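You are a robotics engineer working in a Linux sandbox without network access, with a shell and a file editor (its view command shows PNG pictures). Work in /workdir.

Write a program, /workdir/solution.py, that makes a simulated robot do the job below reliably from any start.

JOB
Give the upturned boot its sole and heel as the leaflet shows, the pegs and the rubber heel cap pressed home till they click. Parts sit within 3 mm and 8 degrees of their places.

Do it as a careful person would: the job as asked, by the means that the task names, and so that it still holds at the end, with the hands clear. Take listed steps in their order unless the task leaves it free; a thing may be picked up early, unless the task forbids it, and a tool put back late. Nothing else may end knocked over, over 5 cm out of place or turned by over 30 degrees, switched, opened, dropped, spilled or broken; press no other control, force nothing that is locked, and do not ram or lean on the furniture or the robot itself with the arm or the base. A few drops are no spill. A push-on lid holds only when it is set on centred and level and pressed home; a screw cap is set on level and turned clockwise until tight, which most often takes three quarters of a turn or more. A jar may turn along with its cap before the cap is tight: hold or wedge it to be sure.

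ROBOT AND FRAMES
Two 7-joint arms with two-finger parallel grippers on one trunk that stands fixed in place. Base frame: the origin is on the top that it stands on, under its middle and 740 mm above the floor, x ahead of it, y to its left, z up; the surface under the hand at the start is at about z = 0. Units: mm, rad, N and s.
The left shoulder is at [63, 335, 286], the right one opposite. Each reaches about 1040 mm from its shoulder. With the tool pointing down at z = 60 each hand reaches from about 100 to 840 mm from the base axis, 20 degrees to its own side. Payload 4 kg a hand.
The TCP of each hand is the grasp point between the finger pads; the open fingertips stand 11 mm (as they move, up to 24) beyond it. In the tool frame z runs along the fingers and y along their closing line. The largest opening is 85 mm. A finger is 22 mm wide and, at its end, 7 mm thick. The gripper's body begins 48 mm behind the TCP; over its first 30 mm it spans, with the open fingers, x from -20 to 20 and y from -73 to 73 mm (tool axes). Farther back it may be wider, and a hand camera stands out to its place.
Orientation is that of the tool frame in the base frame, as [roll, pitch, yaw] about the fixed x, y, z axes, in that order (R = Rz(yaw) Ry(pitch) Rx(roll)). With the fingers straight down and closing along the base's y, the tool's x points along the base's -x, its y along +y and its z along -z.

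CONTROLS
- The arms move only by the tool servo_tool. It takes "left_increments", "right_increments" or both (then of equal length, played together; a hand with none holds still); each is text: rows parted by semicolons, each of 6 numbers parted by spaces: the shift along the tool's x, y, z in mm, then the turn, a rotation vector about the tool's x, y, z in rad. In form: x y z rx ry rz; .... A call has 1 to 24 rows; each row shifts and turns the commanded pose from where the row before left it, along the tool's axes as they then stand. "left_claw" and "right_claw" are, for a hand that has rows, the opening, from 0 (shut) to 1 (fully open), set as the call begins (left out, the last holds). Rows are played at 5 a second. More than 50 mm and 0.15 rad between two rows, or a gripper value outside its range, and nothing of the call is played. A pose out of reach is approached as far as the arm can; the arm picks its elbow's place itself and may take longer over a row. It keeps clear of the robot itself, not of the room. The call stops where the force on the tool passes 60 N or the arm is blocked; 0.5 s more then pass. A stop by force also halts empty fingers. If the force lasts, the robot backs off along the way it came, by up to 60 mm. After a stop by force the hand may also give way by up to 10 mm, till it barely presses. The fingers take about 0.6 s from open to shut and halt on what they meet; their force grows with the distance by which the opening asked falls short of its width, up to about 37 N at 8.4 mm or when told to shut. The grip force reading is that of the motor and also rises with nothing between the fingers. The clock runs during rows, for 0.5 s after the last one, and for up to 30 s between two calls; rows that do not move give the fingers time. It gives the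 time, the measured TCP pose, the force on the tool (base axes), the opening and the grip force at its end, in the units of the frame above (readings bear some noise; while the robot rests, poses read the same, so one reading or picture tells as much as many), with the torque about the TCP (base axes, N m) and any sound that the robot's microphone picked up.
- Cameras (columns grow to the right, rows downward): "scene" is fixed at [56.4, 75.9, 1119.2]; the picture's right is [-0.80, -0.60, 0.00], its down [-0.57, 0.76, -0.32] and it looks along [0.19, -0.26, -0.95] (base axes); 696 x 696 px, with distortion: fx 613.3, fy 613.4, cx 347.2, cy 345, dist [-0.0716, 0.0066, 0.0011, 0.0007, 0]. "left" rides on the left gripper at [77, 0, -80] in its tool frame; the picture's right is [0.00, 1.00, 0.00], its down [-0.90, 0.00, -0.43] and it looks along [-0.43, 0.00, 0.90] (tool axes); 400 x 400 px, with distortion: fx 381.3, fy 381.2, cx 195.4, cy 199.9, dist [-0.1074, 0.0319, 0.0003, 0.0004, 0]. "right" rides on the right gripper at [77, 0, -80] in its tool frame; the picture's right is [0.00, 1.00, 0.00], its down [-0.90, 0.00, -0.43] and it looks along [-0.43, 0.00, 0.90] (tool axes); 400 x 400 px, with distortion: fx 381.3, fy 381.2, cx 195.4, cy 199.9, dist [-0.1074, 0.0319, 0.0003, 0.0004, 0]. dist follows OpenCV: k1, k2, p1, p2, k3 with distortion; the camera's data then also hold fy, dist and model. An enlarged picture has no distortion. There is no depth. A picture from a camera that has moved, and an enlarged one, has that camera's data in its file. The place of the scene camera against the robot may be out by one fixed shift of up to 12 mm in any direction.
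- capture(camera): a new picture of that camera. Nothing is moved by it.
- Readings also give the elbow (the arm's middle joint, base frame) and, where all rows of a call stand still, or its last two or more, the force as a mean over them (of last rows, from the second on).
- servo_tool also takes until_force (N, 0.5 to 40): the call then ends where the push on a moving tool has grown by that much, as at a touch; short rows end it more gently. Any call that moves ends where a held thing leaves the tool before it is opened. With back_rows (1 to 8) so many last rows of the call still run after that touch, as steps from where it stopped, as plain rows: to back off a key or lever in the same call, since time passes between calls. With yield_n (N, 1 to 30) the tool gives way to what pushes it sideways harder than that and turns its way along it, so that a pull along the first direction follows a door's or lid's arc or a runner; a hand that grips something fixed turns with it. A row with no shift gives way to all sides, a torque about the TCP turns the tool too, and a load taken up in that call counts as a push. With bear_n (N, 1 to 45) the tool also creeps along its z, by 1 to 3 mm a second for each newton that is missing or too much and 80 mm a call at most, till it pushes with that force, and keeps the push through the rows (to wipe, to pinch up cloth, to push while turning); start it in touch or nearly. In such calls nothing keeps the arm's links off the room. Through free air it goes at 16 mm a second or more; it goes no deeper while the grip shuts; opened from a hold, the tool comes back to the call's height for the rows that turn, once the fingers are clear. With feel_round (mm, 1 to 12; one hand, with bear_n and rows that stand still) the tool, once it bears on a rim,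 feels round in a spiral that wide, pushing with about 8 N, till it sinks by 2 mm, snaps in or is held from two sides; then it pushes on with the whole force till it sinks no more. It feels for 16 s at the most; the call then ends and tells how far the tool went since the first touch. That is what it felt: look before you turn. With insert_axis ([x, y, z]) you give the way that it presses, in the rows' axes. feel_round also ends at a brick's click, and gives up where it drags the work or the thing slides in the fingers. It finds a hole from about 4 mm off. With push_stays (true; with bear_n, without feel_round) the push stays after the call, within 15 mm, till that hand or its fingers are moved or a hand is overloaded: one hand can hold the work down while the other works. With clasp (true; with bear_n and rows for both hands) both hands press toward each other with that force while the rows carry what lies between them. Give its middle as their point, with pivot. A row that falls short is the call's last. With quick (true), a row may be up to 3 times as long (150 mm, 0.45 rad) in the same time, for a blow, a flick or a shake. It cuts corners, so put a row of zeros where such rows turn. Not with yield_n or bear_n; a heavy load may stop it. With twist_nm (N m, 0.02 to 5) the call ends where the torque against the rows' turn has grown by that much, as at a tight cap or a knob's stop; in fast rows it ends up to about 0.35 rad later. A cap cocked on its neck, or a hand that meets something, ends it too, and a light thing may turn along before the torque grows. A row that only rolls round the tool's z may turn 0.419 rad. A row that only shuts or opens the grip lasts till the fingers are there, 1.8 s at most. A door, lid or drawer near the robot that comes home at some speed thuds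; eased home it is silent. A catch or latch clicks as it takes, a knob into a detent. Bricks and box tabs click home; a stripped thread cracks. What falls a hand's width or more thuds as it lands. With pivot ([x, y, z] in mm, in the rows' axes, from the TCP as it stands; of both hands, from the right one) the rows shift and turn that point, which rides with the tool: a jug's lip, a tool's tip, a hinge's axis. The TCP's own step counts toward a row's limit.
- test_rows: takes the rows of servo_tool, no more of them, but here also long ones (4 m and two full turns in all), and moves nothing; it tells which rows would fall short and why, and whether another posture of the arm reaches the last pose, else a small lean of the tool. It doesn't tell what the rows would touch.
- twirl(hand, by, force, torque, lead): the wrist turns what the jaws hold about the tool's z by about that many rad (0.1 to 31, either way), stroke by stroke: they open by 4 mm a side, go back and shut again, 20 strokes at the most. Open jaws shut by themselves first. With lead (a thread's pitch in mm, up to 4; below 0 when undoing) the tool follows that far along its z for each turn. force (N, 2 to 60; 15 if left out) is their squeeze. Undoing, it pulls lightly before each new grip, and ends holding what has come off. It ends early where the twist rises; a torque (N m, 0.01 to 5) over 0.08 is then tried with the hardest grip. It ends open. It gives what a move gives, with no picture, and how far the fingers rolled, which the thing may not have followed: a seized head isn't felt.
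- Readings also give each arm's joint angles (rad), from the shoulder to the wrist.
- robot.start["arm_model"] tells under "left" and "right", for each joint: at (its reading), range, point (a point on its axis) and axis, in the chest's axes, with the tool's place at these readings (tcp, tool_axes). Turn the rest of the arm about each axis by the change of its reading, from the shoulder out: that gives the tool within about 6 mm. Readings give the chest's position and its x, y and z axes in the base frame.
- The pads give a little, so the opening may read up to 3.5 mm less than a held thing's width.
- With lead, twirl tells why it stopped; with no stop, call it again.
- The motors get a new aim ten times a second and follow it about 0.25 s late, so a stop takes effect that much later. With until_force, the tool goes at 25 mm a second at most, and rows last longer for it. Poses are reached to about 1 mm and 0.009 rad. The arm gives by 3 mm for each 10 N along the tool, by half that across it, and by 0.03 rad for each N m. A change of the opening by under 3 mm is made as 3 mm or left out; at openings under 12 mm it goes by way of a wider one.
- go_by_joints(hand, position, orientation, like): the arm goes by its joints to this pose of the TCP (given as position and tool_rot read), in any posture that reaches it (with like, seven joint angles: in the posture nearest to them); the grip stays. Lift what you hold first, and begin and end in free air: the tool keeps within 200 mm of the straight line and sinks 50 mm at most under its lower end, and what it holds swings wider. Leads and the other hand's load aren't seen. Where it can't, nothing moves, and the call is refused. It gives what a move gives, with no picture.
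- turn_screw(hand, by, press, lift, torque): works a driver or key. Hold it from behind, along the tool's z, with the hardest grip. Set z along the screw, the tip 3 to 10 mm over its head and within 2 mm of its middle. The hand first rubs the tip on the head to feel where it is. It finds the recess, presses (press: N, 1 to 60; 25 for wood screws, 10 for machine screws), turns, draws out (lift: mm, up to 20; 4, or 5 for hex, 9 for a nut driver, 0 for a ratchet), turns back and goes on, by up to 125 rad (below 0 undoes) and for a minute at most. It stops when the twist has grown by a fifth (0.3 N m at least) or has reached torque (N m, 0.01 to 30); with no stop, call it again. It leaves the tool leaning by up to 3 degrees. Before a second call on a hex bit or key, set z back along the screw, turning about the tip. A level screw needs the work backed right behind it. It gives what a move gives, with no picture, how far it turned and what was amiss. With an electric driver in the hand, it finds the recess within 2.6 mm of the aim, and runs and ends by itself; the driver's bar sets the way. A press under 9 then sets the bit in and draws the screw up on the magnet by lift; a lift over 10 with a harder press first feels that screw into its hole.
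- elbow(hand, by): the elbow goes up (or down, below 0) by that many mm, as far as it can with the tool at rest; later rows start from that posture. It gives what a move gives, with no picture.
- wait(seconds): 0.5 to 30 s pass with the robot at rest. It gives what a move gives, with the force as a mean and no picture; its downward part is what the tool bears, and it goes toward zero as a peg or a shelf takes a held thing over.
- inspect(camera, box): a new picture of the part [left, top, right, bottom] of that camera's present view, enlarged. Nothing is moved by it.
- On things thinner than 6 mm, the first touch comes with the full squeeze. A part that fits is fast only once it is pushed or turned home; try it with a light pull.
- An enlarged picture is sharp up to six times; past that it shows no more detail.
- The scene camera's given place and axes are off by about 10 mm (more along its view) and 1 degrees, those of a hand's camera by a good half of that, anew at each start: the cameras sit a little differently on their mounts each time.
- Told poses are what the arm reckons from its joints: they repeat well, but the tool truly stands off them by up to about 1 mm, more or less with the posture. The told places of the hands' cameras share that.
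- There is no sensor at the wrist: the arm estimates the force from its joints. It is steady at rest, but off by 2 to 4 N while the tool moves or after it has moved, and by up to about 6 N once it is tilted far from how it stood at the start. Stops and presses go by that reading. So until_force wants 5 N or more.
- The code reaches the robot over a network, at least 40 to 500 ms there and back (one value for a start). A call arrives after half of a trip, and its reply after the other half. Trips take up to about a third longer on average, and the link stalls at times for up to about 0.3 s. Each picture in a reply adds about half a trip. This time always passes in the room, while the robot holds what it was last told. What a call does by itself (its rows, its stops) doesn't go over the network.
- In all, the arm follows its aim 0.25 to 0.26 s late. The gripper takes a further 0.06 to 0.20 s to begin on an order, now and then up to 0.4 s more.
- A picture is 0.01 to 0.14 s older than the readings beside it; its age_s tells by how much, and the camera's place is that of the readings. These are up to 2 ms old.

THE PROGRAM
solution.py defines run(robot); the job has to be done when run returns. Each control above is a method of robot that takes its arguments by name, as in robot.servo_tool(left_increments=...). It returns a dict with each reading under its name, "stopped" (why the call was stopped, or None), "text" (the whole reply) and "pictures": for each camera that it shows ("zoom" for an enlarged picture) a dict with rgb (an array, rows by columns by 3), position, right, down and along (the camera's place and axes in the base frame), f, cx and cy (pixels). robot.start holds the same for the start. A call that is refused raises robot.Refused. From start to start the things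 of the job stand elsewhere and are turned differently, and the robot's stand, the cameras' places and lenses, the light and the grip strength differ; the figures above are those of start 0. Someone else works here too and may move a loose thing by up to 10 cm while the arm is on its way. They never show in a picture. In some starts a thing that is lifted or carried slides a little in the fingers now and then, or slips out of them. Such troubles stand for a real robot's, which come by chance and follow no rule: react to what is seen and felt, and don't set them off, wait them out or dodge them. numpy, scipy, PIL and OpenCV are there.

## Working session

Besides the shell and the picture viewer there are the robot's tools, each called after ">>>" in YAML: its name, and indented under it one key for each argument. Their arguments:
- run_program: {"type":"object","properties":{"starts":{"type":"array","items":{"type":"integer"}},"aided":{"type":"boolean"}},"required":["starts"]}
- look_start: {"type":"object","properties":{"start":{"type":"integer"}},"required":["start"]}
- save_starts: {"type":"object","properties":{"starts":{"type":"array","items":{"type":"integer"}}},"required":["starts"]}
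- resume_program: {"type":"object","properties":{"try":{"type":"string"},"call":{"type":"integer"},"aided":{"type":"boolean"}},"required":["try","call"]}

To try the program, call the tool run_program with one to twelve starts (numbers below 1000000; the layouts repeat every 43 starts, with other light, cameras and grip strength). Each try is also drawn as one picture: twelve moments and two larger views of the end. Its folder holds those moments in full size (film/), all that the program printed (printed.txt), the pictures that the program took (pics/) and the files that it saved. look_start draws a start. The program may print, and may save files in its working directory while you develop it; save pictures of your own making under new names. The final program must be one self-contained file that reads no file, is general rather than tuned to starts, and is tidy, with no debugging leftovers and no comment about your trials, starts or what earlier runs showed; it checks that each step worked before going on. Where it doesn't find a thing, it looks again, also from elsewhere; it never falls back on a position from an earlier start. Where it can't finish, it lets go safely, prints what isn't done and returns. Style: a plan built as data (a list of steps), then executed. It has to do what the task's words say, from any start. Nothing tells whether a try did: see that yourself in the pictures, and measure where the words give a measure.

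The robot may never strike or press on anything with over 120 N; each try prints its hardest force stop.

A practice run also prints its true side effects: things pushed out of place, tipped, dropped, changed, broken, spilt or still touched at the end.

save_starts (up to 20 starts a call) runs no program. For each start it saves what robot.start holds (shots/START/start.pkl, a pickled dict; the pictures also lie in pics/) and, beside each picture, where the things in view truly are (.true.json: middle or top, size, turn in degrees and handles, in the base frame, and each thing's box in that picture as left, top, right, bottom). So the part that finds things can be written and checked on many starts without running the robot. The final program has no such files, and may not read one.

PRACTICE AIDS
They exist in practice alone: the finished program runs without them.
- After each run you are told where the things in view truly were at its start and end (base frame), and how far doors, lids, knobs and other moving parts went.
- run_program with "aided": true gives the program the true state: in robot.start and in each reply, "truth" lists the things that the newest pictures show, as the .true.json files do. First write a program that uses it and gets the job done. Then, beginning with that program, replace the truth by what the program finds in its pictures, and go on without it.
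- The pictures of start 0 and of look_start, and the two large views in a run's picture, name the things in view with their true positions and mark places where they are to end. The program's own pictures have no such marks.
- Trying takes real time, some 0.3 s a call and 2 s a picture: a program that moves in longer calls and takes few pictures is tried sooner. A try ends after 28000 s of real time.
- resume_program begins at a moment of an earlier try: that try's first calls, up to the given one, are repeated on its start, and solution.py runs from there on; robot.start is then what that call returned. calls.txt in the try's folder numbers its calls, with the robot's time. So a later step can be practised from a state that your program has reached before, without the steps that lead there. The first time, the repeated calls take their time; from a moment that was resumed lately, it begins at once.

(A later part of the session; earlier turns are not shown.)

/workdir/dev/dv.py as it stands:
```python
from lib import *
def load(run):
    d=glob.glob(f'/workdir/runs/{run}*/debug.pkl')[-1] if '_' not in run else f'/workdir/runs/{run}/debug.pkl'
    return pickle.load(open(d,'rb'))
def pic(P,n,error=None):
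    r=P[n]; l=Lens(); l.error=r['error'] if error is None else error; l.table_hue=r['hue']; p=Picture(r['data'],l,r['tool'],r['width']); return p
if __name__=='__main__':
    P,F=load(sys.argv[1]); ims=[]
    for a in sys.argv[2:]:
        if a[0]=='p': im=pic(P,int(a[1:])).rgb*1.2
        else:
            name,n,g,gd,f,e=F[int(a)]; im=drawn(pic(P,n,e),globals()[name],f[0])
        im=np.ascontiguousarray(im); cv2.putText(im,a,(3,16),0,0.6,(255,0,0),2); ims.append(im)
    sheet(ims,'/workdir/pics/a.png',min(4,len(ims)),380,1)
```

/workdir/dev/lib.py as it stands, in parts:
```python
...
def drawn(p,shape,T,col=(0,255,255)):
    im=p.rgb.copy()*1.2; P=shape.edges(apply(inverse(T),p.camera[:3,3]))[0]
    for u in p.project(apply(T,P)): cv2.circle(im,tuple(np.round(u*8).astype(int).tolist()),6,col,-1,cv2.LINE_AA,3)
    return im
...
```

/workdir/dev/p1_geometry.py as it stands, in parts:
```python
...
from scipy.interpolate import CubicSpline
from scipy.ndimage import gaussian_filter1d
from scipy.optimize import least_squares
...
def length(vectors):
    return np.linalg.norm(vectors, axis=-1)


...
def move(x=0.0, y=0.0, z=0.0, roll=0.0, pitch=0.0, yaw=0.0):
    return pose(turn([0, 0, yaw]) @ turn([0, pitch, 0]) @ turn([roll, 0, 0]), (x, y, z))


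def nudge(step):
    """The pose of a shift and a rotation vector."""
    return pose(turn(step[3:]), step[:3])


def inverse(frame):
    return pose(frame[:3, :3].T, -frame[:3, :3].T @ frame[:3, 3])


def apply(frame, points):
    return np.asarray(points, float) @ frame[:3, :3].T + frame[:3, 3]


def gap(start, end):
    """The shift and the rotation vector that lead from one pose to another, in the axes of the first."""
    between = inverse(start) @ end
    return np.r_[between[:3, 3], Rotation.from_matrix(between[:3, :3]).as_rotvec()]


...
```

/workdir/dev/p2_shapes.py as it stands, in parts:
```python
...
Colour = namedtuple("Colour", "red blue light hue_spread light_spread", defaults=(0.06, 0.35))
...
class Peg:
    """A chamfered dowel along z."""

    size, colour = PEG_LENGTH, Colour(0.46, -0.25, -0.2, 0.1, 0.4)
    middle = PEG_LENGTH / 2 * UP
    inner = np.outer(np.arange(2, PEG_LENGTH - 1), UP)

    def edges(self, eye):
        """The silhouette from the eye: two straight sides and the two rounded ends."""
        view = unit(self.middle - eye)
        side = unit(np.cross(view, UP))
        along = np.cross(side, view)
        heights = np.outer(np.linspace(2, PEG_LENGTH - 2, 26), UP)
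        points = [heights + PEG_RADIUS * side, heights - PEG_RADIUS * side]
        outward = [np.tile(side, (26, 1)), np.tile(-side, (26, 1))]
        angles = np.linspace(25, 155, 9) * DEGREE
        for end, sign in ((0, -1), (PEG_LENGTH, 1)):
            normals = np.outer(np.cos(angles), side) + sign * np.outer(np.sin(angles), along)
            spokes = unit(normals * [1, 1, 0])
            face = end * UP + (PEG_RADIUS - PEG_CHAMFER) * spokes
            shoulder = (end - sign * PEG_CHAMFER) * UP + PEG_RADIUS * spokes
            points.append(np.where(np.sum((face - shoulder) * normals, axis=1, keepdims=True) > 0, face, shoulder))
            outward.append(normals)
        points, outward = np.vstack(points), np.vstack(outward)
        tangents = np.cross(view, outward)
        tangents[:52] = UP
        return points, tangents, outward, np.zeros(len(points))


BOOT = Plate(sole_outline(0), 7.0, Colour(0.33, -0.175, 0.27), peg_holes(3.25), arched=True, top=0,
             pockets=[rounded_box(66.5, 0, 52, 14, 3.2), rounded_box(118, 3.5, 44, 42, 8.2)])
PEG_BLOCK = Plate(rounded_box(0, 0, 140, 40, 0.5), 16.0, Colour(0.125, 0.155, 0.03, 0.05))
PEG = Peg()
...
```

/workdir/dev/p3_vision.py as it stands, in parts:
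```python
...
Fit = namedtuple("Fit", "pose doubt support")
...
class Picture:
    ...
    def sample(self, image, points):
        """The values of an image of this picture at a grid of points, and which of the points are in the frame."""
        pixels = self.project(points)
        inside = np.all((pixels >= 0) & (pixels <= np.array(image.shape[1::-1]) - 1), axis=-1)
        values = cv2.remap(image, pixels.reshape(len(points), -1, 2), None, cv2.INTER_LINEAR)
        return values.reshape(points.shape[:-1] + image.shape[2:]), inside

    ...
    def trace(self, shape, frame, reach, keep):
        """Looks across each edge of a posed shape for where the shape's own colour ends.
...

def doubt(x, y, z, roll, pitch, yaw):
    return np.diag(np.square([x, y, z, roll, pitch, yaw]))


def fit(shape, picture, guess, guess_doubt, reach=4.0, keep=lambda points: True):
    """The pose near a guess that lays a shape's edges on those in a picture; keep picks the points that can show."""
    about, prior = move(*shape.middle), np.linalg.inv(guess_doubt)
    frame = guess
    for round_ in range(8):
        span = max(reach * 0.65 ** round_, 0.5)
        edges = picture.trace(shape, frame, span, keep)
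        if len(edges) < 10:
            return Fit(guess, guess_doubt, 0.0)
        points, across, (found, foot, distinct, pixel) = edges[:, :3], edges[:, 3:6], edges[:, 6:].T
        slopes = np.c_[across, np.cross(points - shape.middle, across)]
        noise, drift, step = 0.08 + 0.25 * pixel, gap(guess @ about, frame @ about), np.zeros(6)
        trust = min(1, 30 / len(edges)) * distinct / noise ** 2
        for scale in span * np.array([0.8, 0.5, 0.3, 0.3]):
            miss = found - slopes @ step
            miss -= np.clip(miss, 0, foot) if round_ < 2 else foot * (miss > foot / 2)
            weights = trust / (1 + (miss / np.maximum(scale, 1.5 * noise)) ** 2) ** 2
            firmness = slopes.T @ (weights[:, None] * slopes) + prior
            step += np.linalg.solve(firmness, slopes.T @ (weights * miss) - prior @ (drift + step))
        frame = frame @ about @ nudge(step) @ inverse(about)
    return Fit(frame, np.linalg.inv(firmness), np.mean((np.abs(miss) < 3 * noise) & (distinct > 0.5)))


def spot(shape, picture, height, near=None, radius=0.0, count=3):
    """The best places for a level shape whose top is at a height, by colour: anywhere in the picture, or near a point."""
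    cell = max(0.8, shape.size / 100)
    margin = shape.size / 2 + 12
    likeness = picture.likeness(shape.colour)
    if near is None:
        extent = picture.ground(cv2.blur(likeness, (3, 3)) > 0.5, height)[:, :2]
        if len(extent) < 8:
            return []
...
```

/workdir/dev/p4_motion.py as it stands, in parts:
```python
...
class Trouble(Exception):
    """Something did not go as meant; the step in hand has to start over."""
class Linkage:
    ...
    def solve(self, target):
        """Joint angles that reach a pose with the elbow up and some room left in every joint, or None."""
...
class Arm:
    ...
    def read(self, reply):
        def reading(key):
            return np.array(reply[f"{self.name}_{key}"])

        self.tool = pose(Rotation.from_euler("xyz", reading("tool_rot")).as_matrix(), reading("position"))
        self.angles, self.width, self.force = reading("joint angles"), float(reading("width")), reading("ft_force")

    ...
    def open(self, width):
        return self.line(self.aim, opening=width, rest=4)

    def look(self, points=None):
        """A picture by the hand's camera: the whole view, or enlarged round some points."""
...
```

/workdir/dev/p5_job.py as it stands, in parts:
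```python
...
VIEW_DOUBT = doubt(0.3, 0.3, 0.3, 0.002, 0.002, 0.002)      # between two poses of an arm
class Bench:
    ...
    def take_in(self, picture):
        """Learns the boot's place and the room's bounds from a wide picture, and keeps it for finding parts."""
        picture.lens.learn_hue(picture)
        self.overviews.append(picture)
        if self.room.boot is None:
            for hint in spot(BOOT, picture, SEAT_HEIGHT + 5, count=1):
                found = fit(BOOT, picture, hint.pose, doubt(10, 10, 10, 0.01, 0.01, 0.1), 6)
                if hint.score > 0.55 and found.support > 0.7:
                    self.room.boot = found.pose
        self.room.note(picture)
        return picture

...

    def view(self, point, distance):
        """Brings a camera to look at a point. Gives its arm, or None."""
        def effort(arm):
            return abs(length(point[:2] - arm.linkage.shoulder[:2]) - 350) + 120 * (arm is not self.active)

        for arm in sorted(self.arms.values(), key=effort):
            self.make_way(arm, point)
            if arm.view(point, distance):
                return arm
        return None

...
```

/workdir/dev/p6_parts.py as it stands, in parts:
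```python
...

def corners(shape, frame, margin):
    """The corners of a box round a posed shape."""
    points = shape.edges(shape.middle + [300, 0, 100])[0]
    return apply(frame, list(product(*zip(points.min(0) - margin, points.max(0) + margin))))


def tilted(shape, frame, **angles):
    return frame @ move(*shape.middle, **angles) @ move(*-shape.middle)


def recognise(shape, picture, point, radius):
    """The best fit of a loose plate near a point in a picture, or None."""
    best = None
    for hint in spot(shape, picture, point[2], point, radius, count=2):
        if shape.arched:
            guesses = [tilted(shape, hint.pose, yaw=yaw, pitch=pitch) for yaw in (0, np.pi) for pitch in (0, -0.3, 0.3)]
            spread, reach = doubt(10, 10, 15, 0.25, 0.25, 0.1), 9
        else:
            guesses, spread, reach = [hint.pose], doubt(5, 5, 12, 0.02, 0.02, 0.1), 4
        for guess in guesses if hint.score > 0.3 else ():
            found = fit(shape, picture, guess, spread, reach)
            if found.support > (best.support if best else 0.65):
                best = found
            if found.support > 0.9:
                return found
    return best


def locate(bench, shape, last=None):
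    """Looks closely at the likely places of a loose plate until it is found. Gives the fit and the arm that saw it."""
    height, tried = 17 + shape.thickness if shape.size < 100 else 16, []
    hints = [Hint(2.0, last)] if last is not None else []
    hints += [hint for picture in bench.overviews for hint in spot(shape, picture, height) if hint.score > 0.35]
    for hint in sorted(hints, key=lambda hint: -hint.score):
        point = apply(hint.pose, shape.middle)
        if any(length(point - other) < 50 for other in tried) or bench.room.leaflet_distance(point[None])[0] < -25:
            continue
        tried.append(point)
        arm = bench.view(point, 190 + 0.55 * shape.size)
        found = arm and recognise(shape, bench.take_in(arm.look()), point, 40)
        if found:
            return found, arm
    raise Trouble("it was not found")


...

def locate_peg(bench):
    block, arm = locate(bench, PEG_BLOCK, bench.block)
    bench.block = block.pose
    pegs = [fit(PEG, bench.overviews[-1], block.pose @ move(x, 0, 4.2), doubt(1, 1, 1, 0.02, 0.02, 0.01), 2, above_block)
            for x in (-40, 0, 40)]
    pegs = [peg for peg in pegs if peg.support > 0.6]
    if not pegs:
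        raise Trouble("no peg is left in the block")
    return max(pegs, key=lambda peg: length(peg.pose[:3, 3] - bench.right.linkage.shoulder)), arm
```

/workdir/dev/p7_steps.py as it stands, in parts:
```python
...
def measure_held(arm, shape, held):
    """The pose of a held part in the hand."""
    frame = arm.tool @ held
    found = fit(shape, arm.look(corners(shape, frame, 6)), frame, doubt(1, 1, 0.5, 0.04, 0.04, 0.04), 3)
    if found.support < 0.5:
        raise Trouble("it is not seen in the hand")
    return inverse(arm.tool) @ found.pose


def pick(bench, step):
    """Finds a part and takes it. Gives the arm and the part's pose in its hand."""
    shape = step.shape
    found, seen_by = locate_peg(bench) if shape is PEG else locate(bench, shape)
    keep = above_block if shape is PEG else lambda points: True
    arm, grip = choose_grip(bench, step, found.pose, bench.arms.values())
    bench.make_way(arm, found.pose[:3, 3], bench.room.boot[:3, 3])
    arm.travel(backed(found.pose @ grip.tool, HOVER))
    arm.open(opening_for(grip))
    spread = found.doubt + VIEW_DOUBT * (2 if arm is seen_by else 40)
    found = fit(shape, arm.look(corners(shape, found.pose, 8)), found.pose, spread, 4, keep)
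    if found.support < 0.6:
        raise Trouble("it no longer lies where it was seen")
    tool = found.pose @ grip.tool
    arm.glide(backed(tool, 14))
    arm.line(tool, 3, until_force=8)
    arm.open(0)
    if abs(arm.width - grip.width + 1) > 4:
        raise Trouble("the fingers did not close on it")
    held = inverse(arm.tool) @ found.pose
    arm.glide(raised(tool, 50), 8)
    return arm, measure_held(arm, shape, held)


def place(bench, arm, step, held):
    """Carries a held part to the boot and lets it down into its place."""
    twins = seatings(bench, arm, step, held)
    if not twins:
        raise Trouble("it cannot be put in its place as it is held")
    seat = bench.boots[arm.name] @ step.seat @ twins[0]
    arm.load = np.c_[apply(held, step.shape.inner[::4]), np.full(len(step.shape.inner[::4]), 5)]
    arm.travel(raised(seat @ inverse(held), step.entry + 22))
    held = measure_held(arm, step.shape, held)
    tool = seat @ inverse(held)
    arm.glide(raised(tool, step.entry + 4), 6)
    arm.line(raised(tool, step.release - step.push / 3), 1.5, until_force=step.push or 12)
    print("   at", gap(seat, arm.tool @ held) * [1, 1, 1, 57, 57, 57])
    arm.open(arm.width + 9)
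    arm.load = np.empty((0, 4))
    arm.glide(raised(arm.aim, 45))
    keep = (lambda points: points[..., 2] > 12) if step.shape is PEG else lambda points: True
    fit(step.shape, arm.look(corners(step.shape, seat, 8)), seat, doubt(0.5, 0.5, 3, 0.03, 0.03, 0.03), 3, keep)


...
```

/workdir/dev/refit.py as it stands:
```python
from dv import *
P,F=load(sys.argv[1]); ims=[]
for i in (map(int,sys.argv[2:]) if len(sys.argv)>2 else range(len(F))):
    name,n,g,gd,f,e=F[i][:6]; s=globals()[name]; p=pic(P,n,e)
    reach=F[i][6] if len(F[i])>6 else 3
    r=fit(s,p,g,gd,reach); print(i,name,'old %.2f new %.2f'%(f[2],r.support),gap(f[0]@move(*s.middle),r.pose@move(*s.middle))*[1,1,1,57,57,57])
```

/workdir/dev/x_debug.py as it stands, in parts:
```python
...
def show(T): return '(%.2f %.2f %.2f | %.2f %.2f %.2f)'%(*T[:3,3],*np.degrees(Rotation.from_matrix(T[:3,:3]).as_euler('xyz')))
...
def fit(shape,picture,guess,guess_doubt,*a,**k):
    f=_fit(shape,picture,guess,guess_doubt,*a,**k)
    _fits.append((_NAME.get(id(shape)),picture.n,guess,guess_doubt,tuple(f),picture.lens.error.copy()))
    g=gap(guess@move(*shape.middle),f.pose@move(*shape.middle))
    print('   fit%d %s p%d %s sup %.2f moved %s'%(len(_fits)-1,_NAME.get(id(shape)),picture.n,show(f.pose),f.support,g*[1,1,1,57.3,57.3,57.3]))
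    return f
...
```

```bash
cd /workdir; python3 - <<'E'
s=open('/workdir/dev/p3_vision.py').read()
a=s.index("def fit(shape"); b=s.index("def spot(")
s=s[:a]+'''def fit(shape, pictures, guess, guess_doubt, reach=4.0, keep=everywhere):
    """The pose near a guess that lays a shape's edges on those in some pictures. keep picks the points that can show.

    The last picture counts as exact and gives the support. The others may be shifted against it by what an arm errs,
    and the shape may show a little fatter or thinner than it is.
    """
    about, frame, earlier = move(*shape.middle), guess, pictures[:-1]
    slack = [0.12] + [0.4 if picture.lens is pictures[-1].lens else 1.5 for picture in earlier for _ in range(3)]
    prior = block_diag(np.linalg.inv(guess_doubt), np.diag(1 / np.square(slack)))
    step = np.zeros(len(prior))
    for round_ in range(9):
        span = max(reach * 0.68 ** round_, max(slack) + 0.4)
        traces = [picture.trace(shape, frame, span, keep) for picture in pictures]
        if len(traces[-1]) < 10:
            return Fit(guess, guess_doubt, 0.0)
        edges, source = np.vstack(traces), np.repeat(np.arange(len(traces)), [len(trace) for trace in traces])
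        points, across, (found, foot, distinct, pixel) = edges[:, :3], edges[:, 3:6], edges[:, 6:].T
        slopes = np.column_stack([across, np.cross(points - shape.middle, across), np.ones(len(edges))]
                                 + [across * (source == index)[:, None] for index in range(len(earlier))])
        noise = 0.08 + 0.25 * pixel
        trust = np.minimum(1, 30 / np.bincount(source)[source]) * distinct / noise ** 2
        drift = np.r_[gap(guess @ about, frame @ about), np.zeros(len(slack))]
        step[:6] = 0
        for scale in span * np.array([0.8, 0.5, 0.3, 0.3]):
            miss = found - slopes @ step
            miss -= np.clip(miss, 0, foot) if round_ < 2 else foot * (miss > foot / 2)
            weights = trust / (1 + (miss / np.maximum(scale, 1.5 * noise)) ** 2) ** 2
            firmness = slopes.T @ (weights[:, None] * slopes) + prior
            step += np.linalg.solve(firmness, slopes.T @ (weights * miss) - prior @ (drift + step))
        frame = frame @ about @ nudge(step[:6]) @ inverse(about)
    agrees = (np.abs(miss) < 3 * noise) & (distinct > 0.5)
    return Fit(frame, np.linalg.inv(firmness)[:6, :6], np.mean(agrees[source == len(earlier)]))


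'''+s[b:]
s=s.replace('''def doubt(x, y''','''def everywhere(points):
    return np.ones(points.shape[:-1], bool)


def doubt(x, y''')
open('/workdir/dev/p3_vision.py','w').write(s)
s=open('/workdir/dev/p1_geometry.py').read()
s=s.replace("from scipy.ndimage","from scipy.linalg import block_diag\nfrom scipy.ndimage")
open('/workdir/dev/p1_geometry.py','w').write(s)
s=open('/workdir/dev/p5_job.py').read()
s=s.replace("fit(BOOT, picture,","fit(BOOT, [picture],").replace("def view(self, point, distance):","def view(self, point, distance, arms=None):").replace("sorted(self.arms.values(), key=effort)","sorted(arms or self.arms.values(), key=effort)")
open('/workdir/dev/p5_job.py','w').write(s)
s=open('/workdir/dev/p6_parts.py').read()
s=s.replace("found = fit(shape, picture, guess, spread, reach)","found = fit(shape, [picture], guess, spread, reach)")
s=s.replace("""            guesses = [tilted(shape, hint.pose, yaw=yaw, pitch=pitch) for yaw in (0, np.pi) for pitch in (0, -0.3, 0.3)]
            spread, reach = doubt(10, 10, 15, 0.25, 0.25, 0.1), 9
        else:
            guesses, spread, reach = [hint.pose], doubt(5, 5, 12, 0.02, 0.02, 0.1), 4
""","""            guesses = [tilted(shape, hint.pose, yaw=yaw, pitch=pitch) for yaw in (0, np.pi) for pitch in (0, -0.3, 0.3)]
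        else:
            guesses = [hint.pose]
""").replace("guess, spread, reach)","guess, lying_doubt(shape), 3 + shape.size / 30)")
s=s.replace('''def recognise(''','''def lying_doubt(shape):
    """How far off a first guess at a lying part may be."""
    if shape is PEG:
        return doubt(3, 3, 1.5, 0.03, 0.03, 0.01)
    if shape is PEG_BLOCK:
        return doubt(5, 5, 0.3, 0.005, 0.005, 0.1)
    return doubt(10, 10, 15, 0.25, 0.25, 0.1) if shape.arched else doubt(5, 5, 10, 0.01, 0.01, 0.1)


def recognise(''')
s=s.replace('''        found = arm and recognise(shape, bench.take_in(arm.look()), point, 40)
        if found:
            return found, arm
''','''        picture = arm and bench.take_in(arm.look())
        found = arm and recognise(shape, picture, point, 40)
        if found:
            return Sighting(found.pose, [picture], arm)
''').replace("Gives the fit and the arm that saw it.","").replace('until it is found. """','until it is found."""')
s=s.replace("def corners(shape",'''Sighting = namedtuple("Sighting", "pose pictures arm")


def corners(shape''')
a=s.index("def locate_peg")
s=s[:a]+'''def locate_peg(bench):
    block, (picture,), arm = locate(bench, PEG_BLOCK, bench.block)
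    bench.block = block
    slots = [block @ move(x, 0, 4.2) for x in (-40, 0, 40)]
    likeness = picture.likeness(PEG.colour)
    slots = [slot for slot in slots if picture.sample(likeness, apply(slot, PEG.inner[-8:, None]))[0].mean() > 0.25]
    if not slots:
        raise Trouble("no peg is left in the block")
    slot = max(slots, key=lambda slot: length(slot[:3, 3] - bench.right.linkage.shoulder))
    picture = arm.look(corners(PEG, slot, 6))
    return Sighting(fit(PEG, [picture], slot, lying_doubt(PEG), 2, above_block).pose, [picture], arm)
'''
open('/workdir/dev/p6_parts.py','w').write(s)
s=open('/workdir/dev/p7_steps.py').read()
s=s.replace("fit(shape, arm.look(corners(shape, frame, 6)),","fit(shape, [arm.look(corners(shape, frame, 6))],")
s=s.replace("found, seen_by = locate_peg","found = locate_peg").replace("else lambda points: True","else everywhere")
s=s.replace("""    spread = found.doubt + VIEW_DOUBT * (2 if arm is seen_by else 40)
    found = fit(shape, arm.look(corners(shape, found.pose, 8)), found.pose, spread, 4, keep)
""","""    found = fit(shape, found.pictures + [arm.look(corners(shape, found.pose, 8))], found.pose, lying_doubt(shape), 4, keep)
""")
s=s.replace("fit(step.shape, arm.look(corners(step.shape, seat, 8)), seat","fit(step.shape, [arm.look(corners(step.shape, seat, 8))], seat")
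open('/workdir/dev/p7_steps.py','w').write(s)
s=open('/workdir/dev/p2_shapes.py').read()
s=s.replace("Colour(0.46, -0.25, -0.2, 0.1, 0.4)","Colour(0.42, -0.2, -0.05, 0.12, 0.5)")
open('/workdir/dev/p2_shapes.py','w').write(s)
s=open('/workdir/dev/x_debug.py').read()
s=s.replace("picture.n,guess,guess_doubt,tuple(f),picture.lens.error.copy()))","[p.n for p in picture],guess,guess_doubt,tuple(f),[p.lens.error.copy() for p in picture],a[0] if a else 4))").replace("%s p%d %s sup","%s p%s %s sup").replace("picture.n,show","[p.n for p in picture],show")
open('/workdir/dev/x_debug.py','w').write(s)
s=open('/workdir/dev/dv.py').read()
s=s.replace("name,n,g,gd,f,e=F[int(a)]; im=drawn(pic(P,n,e),","k=0 if a[-1]=='a' else -1; name,n,g,gd,f,e=F[int(a.rstrip('a'))][:6]; im=drawn(pic(P,n[k],e[k]),")
open('/workdir/dev/dv.py','w').write(s)
s=open('/workdir/dev/refit.py').read()
s=s.replace("p=pic(P,n,e)","p=[pic(P,a,b) for a,b in zip(n,e)]")
open('/workdir/dev/refit.py','w').write(s)
E
./build.sh
```

```text
1210 solution.py
```

>>> run_program:
  starts: [17]

```text
start 17: the program ran to its end; ended at 485 s after 240 calls; force stops 0; side effects: none; picture: runs/014_start17/film.png
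truly, at the start (base frame, mm): leather midsole middle [174.0, 90.0, 5.0], turned -56.0 degrees; rubber outsole middle [292.0, 308.0, 12.0], turned 52.0 degrees; brown heel lift middle [465.0, -338.0, 19.0], turned -93.0 degrees; cream heel lift middle [473.0, -169.0, 19.0], turned -93.0 degrees; red heel lift middle [469.0, -254.0, 19.0], turned -93.0 degrees; steel shank middle [373.0, -165.0, 19.0], turned -93.0 degrees; cork filler middle [369.0, -250.0, 19.0], turned -93.0 degrees; beech peg middle [240.0, -117.0, 21.0], turned -87.0 degrees; beech peg middle [242.0, -157.0, 21.0], turned -87.0 degrees; beech peg middle [244.0, -197.0, 21.0], turned -87.0 degrees; rubber heel cap middle [365.0, -335.0, 21.0], turned -93.0 degrees; leaflet middle [641.0, 67.0, 133.0], turned -90.0 degrees; spindle middle [396.0, -806.0, 24.0], turned -90.0 degrees
truly, at the end (base frame, mm): leather midsole middle [319.0, 46.0, 150.0], turned -90.0 degrees; rubber outsole middle [319.0, 47.0, 154.0], turned -90.0 degrees; brown heel lift middle [316.0, 114.0, 154.0], turned -90.0 degrees; cream heel lift middle [316.0, 114.0, 159.0], turned -90.0 degrees; red heel lift middle [316.0, 113.0, 163.0], turned -90.0 degrees; beech peg middle [377.0, 88.0, 10.0], turned 90.0 degrees; rubber heel cap middle [317.0, 113.0, 170.0], turned -93.0 degrees; sole board middle [412.0, 305.0, 14.0], turned -85.0 degrees; leaflet middle [641.0, 67.0, 133.0], turned -90.0 degrees; peg block middle [241.0, -157.0, 8.0], turned -87.0 degrees; heel board middle [414.0, -252.0, 9.0], turned -93.0 degrees
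0.31 -0.22  0.06 -0.16  0.22] w47.6 F[-2. -1. -1.] {'until_force': 12}  
   at [-0.34 -0.15  1.23 -0.16  0.06 -0.22]
  r line t449 [316.3 114.2 183. ] err [-0.14 -0.21 -0.12  0.06 -0.16  0.22] w57.1 F[-2. -1. -1.] {'opening': 56.6, 'rest': 4}  
  r line t450 [316.3 114.2 228. ] err [-0.14 -0.11 -0.52  0.13 -0.16  0.22] w57.1 F[-2. -1. -2.]   
   fit65 RED_LIFT p[69] (315.97 127.03 160.38 | -0.28 0.52 -88.91) sup 0.94 moved [-0.32 -0.07  0.39 -0.29  0.51  0.93]
STEP rubber heel cap
  r travel t455 [ 359.  -305.2  142.9] err [ 0.27  0.05 -0.1   0.19 -0.06  0.04] w57.1 F[-0.  1. -2.]   
   fit66 CAP p[70] (365.35 -321.52 15.02 | 0.01 0.12 -92.44) sup 0.93 moved [ 0.03 -0.37 -2.    0.01  0.12 -2.44]
  r travel t462 [ 364.8 -334.3   82.5] err [-0.79 -0.03  0.21 -0.21 -0.01 -0.15] w57.1 F[-2. -0. -1.]   
  r line t463 [ 364.8 -334.3   82.5] err [-0.79 -0.03  0.21 -0.21 -0.01 -0.15] w57.1 F[-2. -0. -1.] {'opening': np.float64(58.7700000207097), 'rest': 4}  
   fit67 CAP p[70, 71] (365.63 -321.38 16.39 | -0.14 0.33 -92.52) sup 1.00 moved [-0.14  0.27  1.32 -0.15  0.21 -0.08]
  r line t465 [ 365.2 -334.2   52.8] err [-0.37 -0.48  0.03  0.05 -0.03 -0.23] w57.1 F[-1. -0. -2.]   
  r line t466 [ 365.1 -334.1   38.8] err [-0.23 -0.3   0.23  0.05 -0.03 -0.23] w57.1 F[-1.  0. -2.] {'until_force': 8}  
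  r line t468 [ 365.1 -334.1   38.8] err [-0.13 -0.21 -0.27 -0.01  0.03 -0.23] w44.7 F[-1.  0. -2.] {'opening': 0, 'rest': 4}  
  r line t470 [ 365.1 -334.1   88.8] err [ 0.27 -0.23 -0.37 -0.01  0.03 -0.23] w44.7 F[-2. -0. -2.]   
   fit68 CAP p[72] (364.97 -321.38 65.88 | -0.74 -1.17 -89.51) sup 0.95 moved [-0.13 -0.32 -0.27 -0.57 -1.53  3.  ]
  r travel t477 [316.3 113.7 212.6] err [ 0.14 -0.53  0.45  0.05  0.01 -0.04] w44.7 F[-1.  0. -1.]   
   fit69 CAP p[73] (315.57 127.76 188.97 | -0.13 -0.34 -89.34) sup 0.90 moved [-0.59 -0.75 -0.1  -0.14 -0.39  0.45]
  r line t478 [317.  113.  194.7] err [-0.04 -0.26 -0.56 -0.12  0.29  0.12] w46.7 F[-0.  0. -1.]   
  r line t481 [317.  113.  177.4] err [-1.14 -0.91 -9.96 -0.8   0.23 -0.11] w46.7 F[-6. -4. 17.] {'until_force': 30}  
   at [-0.32 -1.17 -0.23  0.18 -0.81  0.09]
  r line t484 [317.  113.  177.4] err [-1.06 -1.21 -9.85 -1.72  0.11 -0.1 ] w55.7 F[-1. -0. -0.] {'opening': 55.7, 'rest': 4}  
  r line t485 [317.  113.  222.4] err [ 0.34 -0.9  -1.13  0.   -0.   -0.1 ] w55.7 F[-1.  1. -2.]   
   fit70 CAP p[74] (316.92 126.97 165.07 | -0.31 0.41 -93.20) sup 0.93 moved [-0.3  -0.06  0.7  -0.3   0.42 -3.35]
pictures 75 real 284
```

```bash
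cd /workdir; sed -n '/STEP peg 1/,/STEP leather/p' runs/014_start17/printed.txt | grep -v "travel" | cut -c1-230 | sed 's/  */ /g'
```

```text
STEP peg 1
 fit13 PEG_BLOCK p[17] (241.30 -156.00 -0.27 | 0.01 0.06 93.01) sup 0.99 moved [ 0.11 0.59 -0.27 0.01 0.06 -2.99]
 fit14 PEG p[18] (239.30 -116.26 3.85 | -0.03 0.02 93.01) sup 1.00 moved [-0.23 -0.08 -0.04 -0.03 -0.04 -0. ]
 r line t122 [ 239.3 -116.2 98. ] err [ 0.34 -0.56 -0.05 0.05 -0.14 0.02] w18.3 F[-1. -1. 0.] {'opening': 18, 'rest': 4} 
 fit15 PEG p[18, 19] (239.49 -116.08 2.72 | -0.05 -0.18 93.01) sup 1.00 moved [ 0.11 -0.19 -1.13 -0.03 -0.2 -0. ]
 r line t124 [ 239.4 -116.3 65.8] err [-0.29 0.44 -0.08 -0.26 -0.27 0.02] w18.3 F[-1. 0. -1.] 
 r line t126 [ 239.5 -116.2 51.8] err [-0.1 0.45 -0.08 -0.26 -0.27 0.02] w18.3 F[-0. -0. 0.] {'until_force': 8} 
 r line t127 [ 239.5 -116.2 51.8] err [-0.19 0.42 -0.18 -0.13 0.19 0.02] w5.5 F[-0. -0. -0.] {'opening': 0, 'rest': 4} 
 r line t129 [ 239.5 -116.2 101.8] err [-0.73 -0.17 0.42 -0.07 -0.1 0.02] w5.5 F[-0. 0. -0.] 
 fit16 PEG p[20] (237.99 -115.76 52.19 | 0.61 -0.53 92.99) sup 1.00 moved [-0.13 0.44 0.07 0.38 -0.37 -0.02]
 fit17 PEG p[21] (303.71 104.51 164.40 | 0.38 -1.05 135.12) sup 0.90 moved [-0.24 0.54 0.11 0.19 -1. 0.02]
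 r line t136 [304.3 105.5 195.7] err [-0.05 -0.03 -0.22 0.42 0.02 0.04] w5.5 F[-2. 1. -1.] 
 r line t140 [304.3 105.5 172.2] err [ 1.9 0.28 -9. 0.02 0.31 -0.06] w5.5 F[-3. -1. 16.] {'until_force': 30} 
 at [ 0.53 -2.03 -0.99 -0.29 -0.1 0.07]
 r line t142 [304.3 105.5 172.2] err [ 1.9 0.3 -9.5 0.08 0.31 -0.06] w14.8 F[-2. 1. -1.] {'opening': 14.5, 'rest': 4} 
 r line t143 [304.3 105.5 217.2] err [ 0.26 0.69 0.4 0.02 -0.21 -0.08] w14.8 F[-2. 0. -1.] 
 fit18 PEG p[22] (304.29 104.46 134.81 | 0.21 0.29 135.15) sup 0.74 moved [-0.01 0.08 1.74 0.21 0.29 -0.01]
STEP peg 2
 fit19 PEG_BLOCK p[23] (241.14 -155.97 -0.54 | -0.02 0.04 93.40) sup 0.99 moved [ 0.22 -0.06 -0.27 -0.02 0.04 -2.6 ]
 fit20 PEG p[24] (237.72 -157.88 2.69 | 4.88 2.94 93.53) sup 0.93 moved [-0.83 2.06 -1.06 4.9 2.9 0.01]
 r line t159 [ 245.4 -152.6 96.3] err [-0.44 0.11 0.17 -0.17 -0.02 0.29] w18.0 F[-1. -0. -1.] {'opening': 18, 'rest': 4} 
 fit21 PEG p[24, 25] (240.22 -156.84 -0.45 | 1.77 1.11 93.44) sup 0.88 moved [ 0.49 -1.88 -2.89 -3.11 -1.83 0.01]
 r line t160 [ 242.1 -155.5 62.6] err [ 0.34 0.37 0.1 -0.09 0.03 0.01] w18.0 F[-1. -0. 0.] 
 r line t162 [ 241.7 -155.8 48.6] err [-0.53 -0.16 0.44 -0.09 -0.09 0.01] w18.0 F[-1. -0. -0.] {'until_force': 8} 
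 r line t164 [ 241.7 -155.8 48.6] err [-0.11 -0.13 0.13 -0.15 0.03 0.01] w5.5 F[-1. -0. -0.] {'opening': 0, 'rest': 4} 
 r line t166 [ 241.7 -155.8 98.6] err [-0.12 -0.28 -0.27 -0.15 0.03 0.01] w5.5 F[-1. -0. -1.] 
 fit22 PEG p[26] (238.69 -157.95 50.14 | 3.93 2.89 93.54) sup 0.92 moved [-0.59 0.86 0.1 2.16 1.78 0.01]
 fit23 PEG p[27] (328.20 105.19 164.47 | -0.48 -1.15 90.05) sup 0.81 moved [ 0.25 0.23 -0.05 -0.35 -1.13 -0. ]
 r line t172 [328.2 104.7 195.5] err [-0.6 -0.19 0.6 -0.05 -0.17 0.07] w5.5 F[-1. -1. 0.] 
 r line t176 [328.2 104.7 172. ] err [ 3.52 0.06 -13.88 0.07 0.63 0.09] w5.5 F[-2. -3. 24.] {'until_force': 30} 
 at [ 2.73 -2.41 3.99 -0.4 -0.5 -0.07]
 r line t179 [328.2 104.7 172. ] err [ 3.11 0.07 -14.39 0.07 0.63 0.09] w14.8 F[-1. -1. 0.] {'opening': 14.5, 'rest': 4} 
 r line t180 [328.2 104.7 217. ] err [ 0.82 0.53 0.15 -0.16 0. 0.08] w14.8 F[-1. -0. -1.] 
 fit24 PEG p[28] (327.91 104.86 135.21 | 0.44 0.22 90.15) sup 1.00 moved [ 0.23 0.29 2.14 0.44 0.22 -0.01]
STEP peg 3
 fit25 PEG_BLOCK p[29] (240.86 -156.13 -0.74 | -0.02 -0.00 93.38) sup 0.99 moved [ 0.04 0.08 -0.2 -0.02 0. -2.62]
 fit26 PEG p[30] (243.55 -195.82 3.43 | -0.13 -0.46 93.38) sup 1.00 moved [ 0.08 -0.32 -0.03 -0.11 -0.46 -0. ]
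 r line t196 [ 253.5 -189.9 96.5] err [-0.36 0.38 0.61 0.08 0.14 -0.08] w18.0 F[-1. -1. -1.] {'opening': 18, 'rest': 4} 
 fit27 PEG p[30, 31] (243.34 -195.78 2.13 | -0.17 -0.45 93.37) sup 0.85 moved [ 0.05 0.22 -1.3 -0.04 0.02 -0.01]
 r line t198 [ 248.8 -192.6 64.7] err [-0.5 -0.26 -0.53 0.12 0.11 -0.1 ] w18.0 F[-1. -0. 0.] 
 r line t199 [ 246.8 -193.8 50.9] err [ 0.02 0.08 0.29 0.12 0.11 -0.1 ] w18.0 F[-1. -0. 0.] {'until_force': 8} 
 r line t201 [ 246.8 -193.8 50.9] err [-0.07 0.02 0.3 0.12 0.11 -0.1 ] w6.1 F[-1. -0. 0.] {'opening': 0, 'rest': 4} 
 r line t203 [ 246.8 -193.8 100.9] err [ 0.29 0.02 0.24 0.12 0.23 -0.1 ] w6.1 F[-0. 0. -0.] 
 fit28 PEG p[32] (243.05 -195.90 52.37 | -1.28 -0.86 93.41) sup 1.00 moved [-0.43 1. 0.25 -1.01 -0.35 0.04]
 fit29 PEG p[33] (315.92 126.15 164.80 | 0.54 0.22 120.11) sup 0.96 moved [0.37 0.48 0.01 0.71 0.37 0. ]
 r line t212 [319.7 131.1 194.7] err [ 0.45 0.18 0.16 0.2 -0.06 0.03] w6.1 F[-0. -0. 0.] 
 r line t216 [319.7 131.1 171.2] err [ 0.11 0.05 -9.33 0.09 0.06 0.03] w6.1 F[-1. -2. 15.] {'until_force': 30} 
 at [ 0.88 -1.57 -0.84 -0.01 -0.1 -0.05]
 r line t218 [319.7 131.1 171.2] err [ 0.21 0.09 -9.55 0.2 -0.06 0.03] w14.8 F[ 0. 0. -0.] {'opening': 15.1, 'rest': 4} 
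 r line t219 [319.7 131.1 216.2] err [ 0.8 -0.13 -0.81 0.2 0.06 0.03] w14.8 F[-1. 1. -1.] 
 fit30 PEG p[34] (316.39 126.41 131.65 | 0.58 -0.24 120.17) sup 0.93 moved [-0.35 -0.15 -1.43 0.58 -0.24 0.01]
STEP steel shank
 fit31 SHANK p[35] (373.15 -164.56 15.45 | -0.01 -0.00 87.37) sup 1.00 moved [ 0.44 -0.98 -1.55 -0.01 -0. -2.63]
 r line t233 [ 373.1 -164.6 84.1] err [0.37 0.04 0.29 0.22 0.23 0.28] w24.1 F[-1. 1. -1.] {'opening': 24, 'rest': 4} 
 fit32 SHANK p[35, 36] (372.94 -164.51 15.75 | -0.04 0.22 87.43) sup 1.00 moved [ 0.05 0.22 0.3 -0.03 0.22 0.05]
 r line t234 [ 372.9 -164.4 53.4] err [-0.26 -0.61 -0.1 0.01 0.1 -0.06] w24.1 F[-1. 1. -1.] 
 r line t236 [ 372.9 -164.4 39.4] err [ 0.42 0.05 0.09 0.01 0.1 -0.06] w24.1 F[-1. 0. -1.] {'until_force': 8} 
 r line t237 [ 372.9 -164.4 39.4] err [ 0.42 0.05 0.09 0.01 0.1 -0.06] w11.9 F[-1. 0. -1.] {'opening': 0, 'rest': 4} 
 r line t239 [ 372.9 -164.4 89.4] err [ 0.1 -0.53 0.4 0.01 0.1 -0.06] w11.9 F[-1. -1. -1.] 
 fit33 SHANK p[37] (372.37 -164.96 65.44 | 1.48 1.39 87.97) sup 1.00 moved [-0.12 -0.07 -0.02 1.51 1.17 0.53]
 fit34 SHANK p[38] (315.95 59.08 170.77 | -0.57 9.52 89.86) sup 1.00 moved [-0.6 0.36 -0.03 -0.54 -0.36 -0.09]
 r line t246 [316.4 64.3 176.4] err [ 0.5 -0.11 0.05 -0.08 -0.04 0.17] w11.9 F[-1. -1. -0.] 
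 r line t247 [316.4 64.3 172.2] err [ 0.14 -0.42 0.3 -0.08 -0.04 0.17] w11.9 F[-1. -1. 0.] {'until_force': 12} 
 at [-0.85 0.38 5.41 -0.07 0.04 -0.17]
 r line t249 [316.4 64.3 172.2] err [ 0.14 -0.42 0.3 -0.08 -0.04 0.17] w20.9 F[-1. -1. -0.] {'opening': 20.9, 'rest': 4} 
 r line t250 [316.4 64.3 217.2] err [ 0.23 0.4 -0.41 -0.08 0.02 0.17] w20.9 F[-0. -1. -2.] 
 fit35 SHANK p[39] (316.12 59.08 140.59 | -0.10 8.45 89.71) sup 1.00 moved [ 0.03 0.33 -2.76 -0.03 -1.33 -0.44]
STEP cork filler
 fit36 CORK p[40] (369.94 -249.98 16.87 | 0.00 0.02 87.51) sup 1.00 moved [-0.05 0.52 -0.13 0. 0.02 -2.49]
 r line t266 [ 369.9 -250. 85.3] err [-0.14 -0.05 -0.28 0.22 0.12 0.09] w53.6 F[-2. 1. 0.] {'opening': 54, 'rest': 4} 
 fit37 CORK p[40, 41] (369.48 -249.72 17.27 | -0.05 -0.15 87.51) sup 1.00 moved [ 0.22 0.47 0.41 -0.06 -0.16 0. ]
 r line t267 [ 369.4 -249.8 54.7] err [-0.42 0.6 -0.18 -0.06 -0.05 0.09] w53.6 F[-1. -0. -0.] 
 r line t269 [ 369.5 -249.8 40.7] err [-0.24 0.43 0.02 0.06 0.06 0.09] w53.6 F[-1. 1. 1.] {'until_force': 8} 
 r line t270 [ 369.5 -249.8 40.7] err [-0.14 0.33 0.02 0.06 0.06 0.09] w42.0 F[-0. 1. 0.] {'opening': 0, 'rest': 4} 
 r line t272 [ 369.5 -249.8 90.7] err [-0.25 0.03 0.52 0.06 0.06 0.09] w42.0 F[ 0. -1. -1.] 
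 fit38 CORK p[42] (369.89 -249.42 66.66 | -0.18 0.07 88.26) sup 0.98 moved [ 0.04 -0.5 -0.12 -0.13 0.21 0.74]
 fit39 CORK p[43] (319.90 8.54 174.35 | -0.13 0.10 89.73) sup 0.98 moved [-0.26 0.14 -0.11 -0.06 0.03 -0.08]
 r line t279 [319.7 8.5 179.6] err [ 0.05 -0.11 0.55 -0.04 -0.04 -0.02] w42.0 F[-0. 1. 0.] 
 r line t281 [319.7 8.5 175. ] err [ 0.24 -0.51 -0.15 -0.04 -0.04 -0.02] w42.0 F[-0. 1. -0.] {'until_force': 12} 
 at [ 0.49 -0.23 3.55 0.04 0.04 0.02]
 r line t282 [319.7 8.5 175. ] err [ 0.24 -0.41 -0.15 -0.04 -0.04 -0.02] w50.8 F[-0. 1. -0.] {'opening': 51.0, 'rest': 4} 
 r line t284 [319.7 8.5 220. ] err [ 0.04 -0.31 -0.65 -0.04 -0.04 -0.02] w50.8 F[-0. 0. -1.] 
 fit40 CORK p[44] (320.24 9.58 147.95 | -0.00 -0.26 89.48) sup 1.00 moved [ 0.88 -0.15 -0.05 -0.01 -0.26 -0.68]
STEP leather midsole
```

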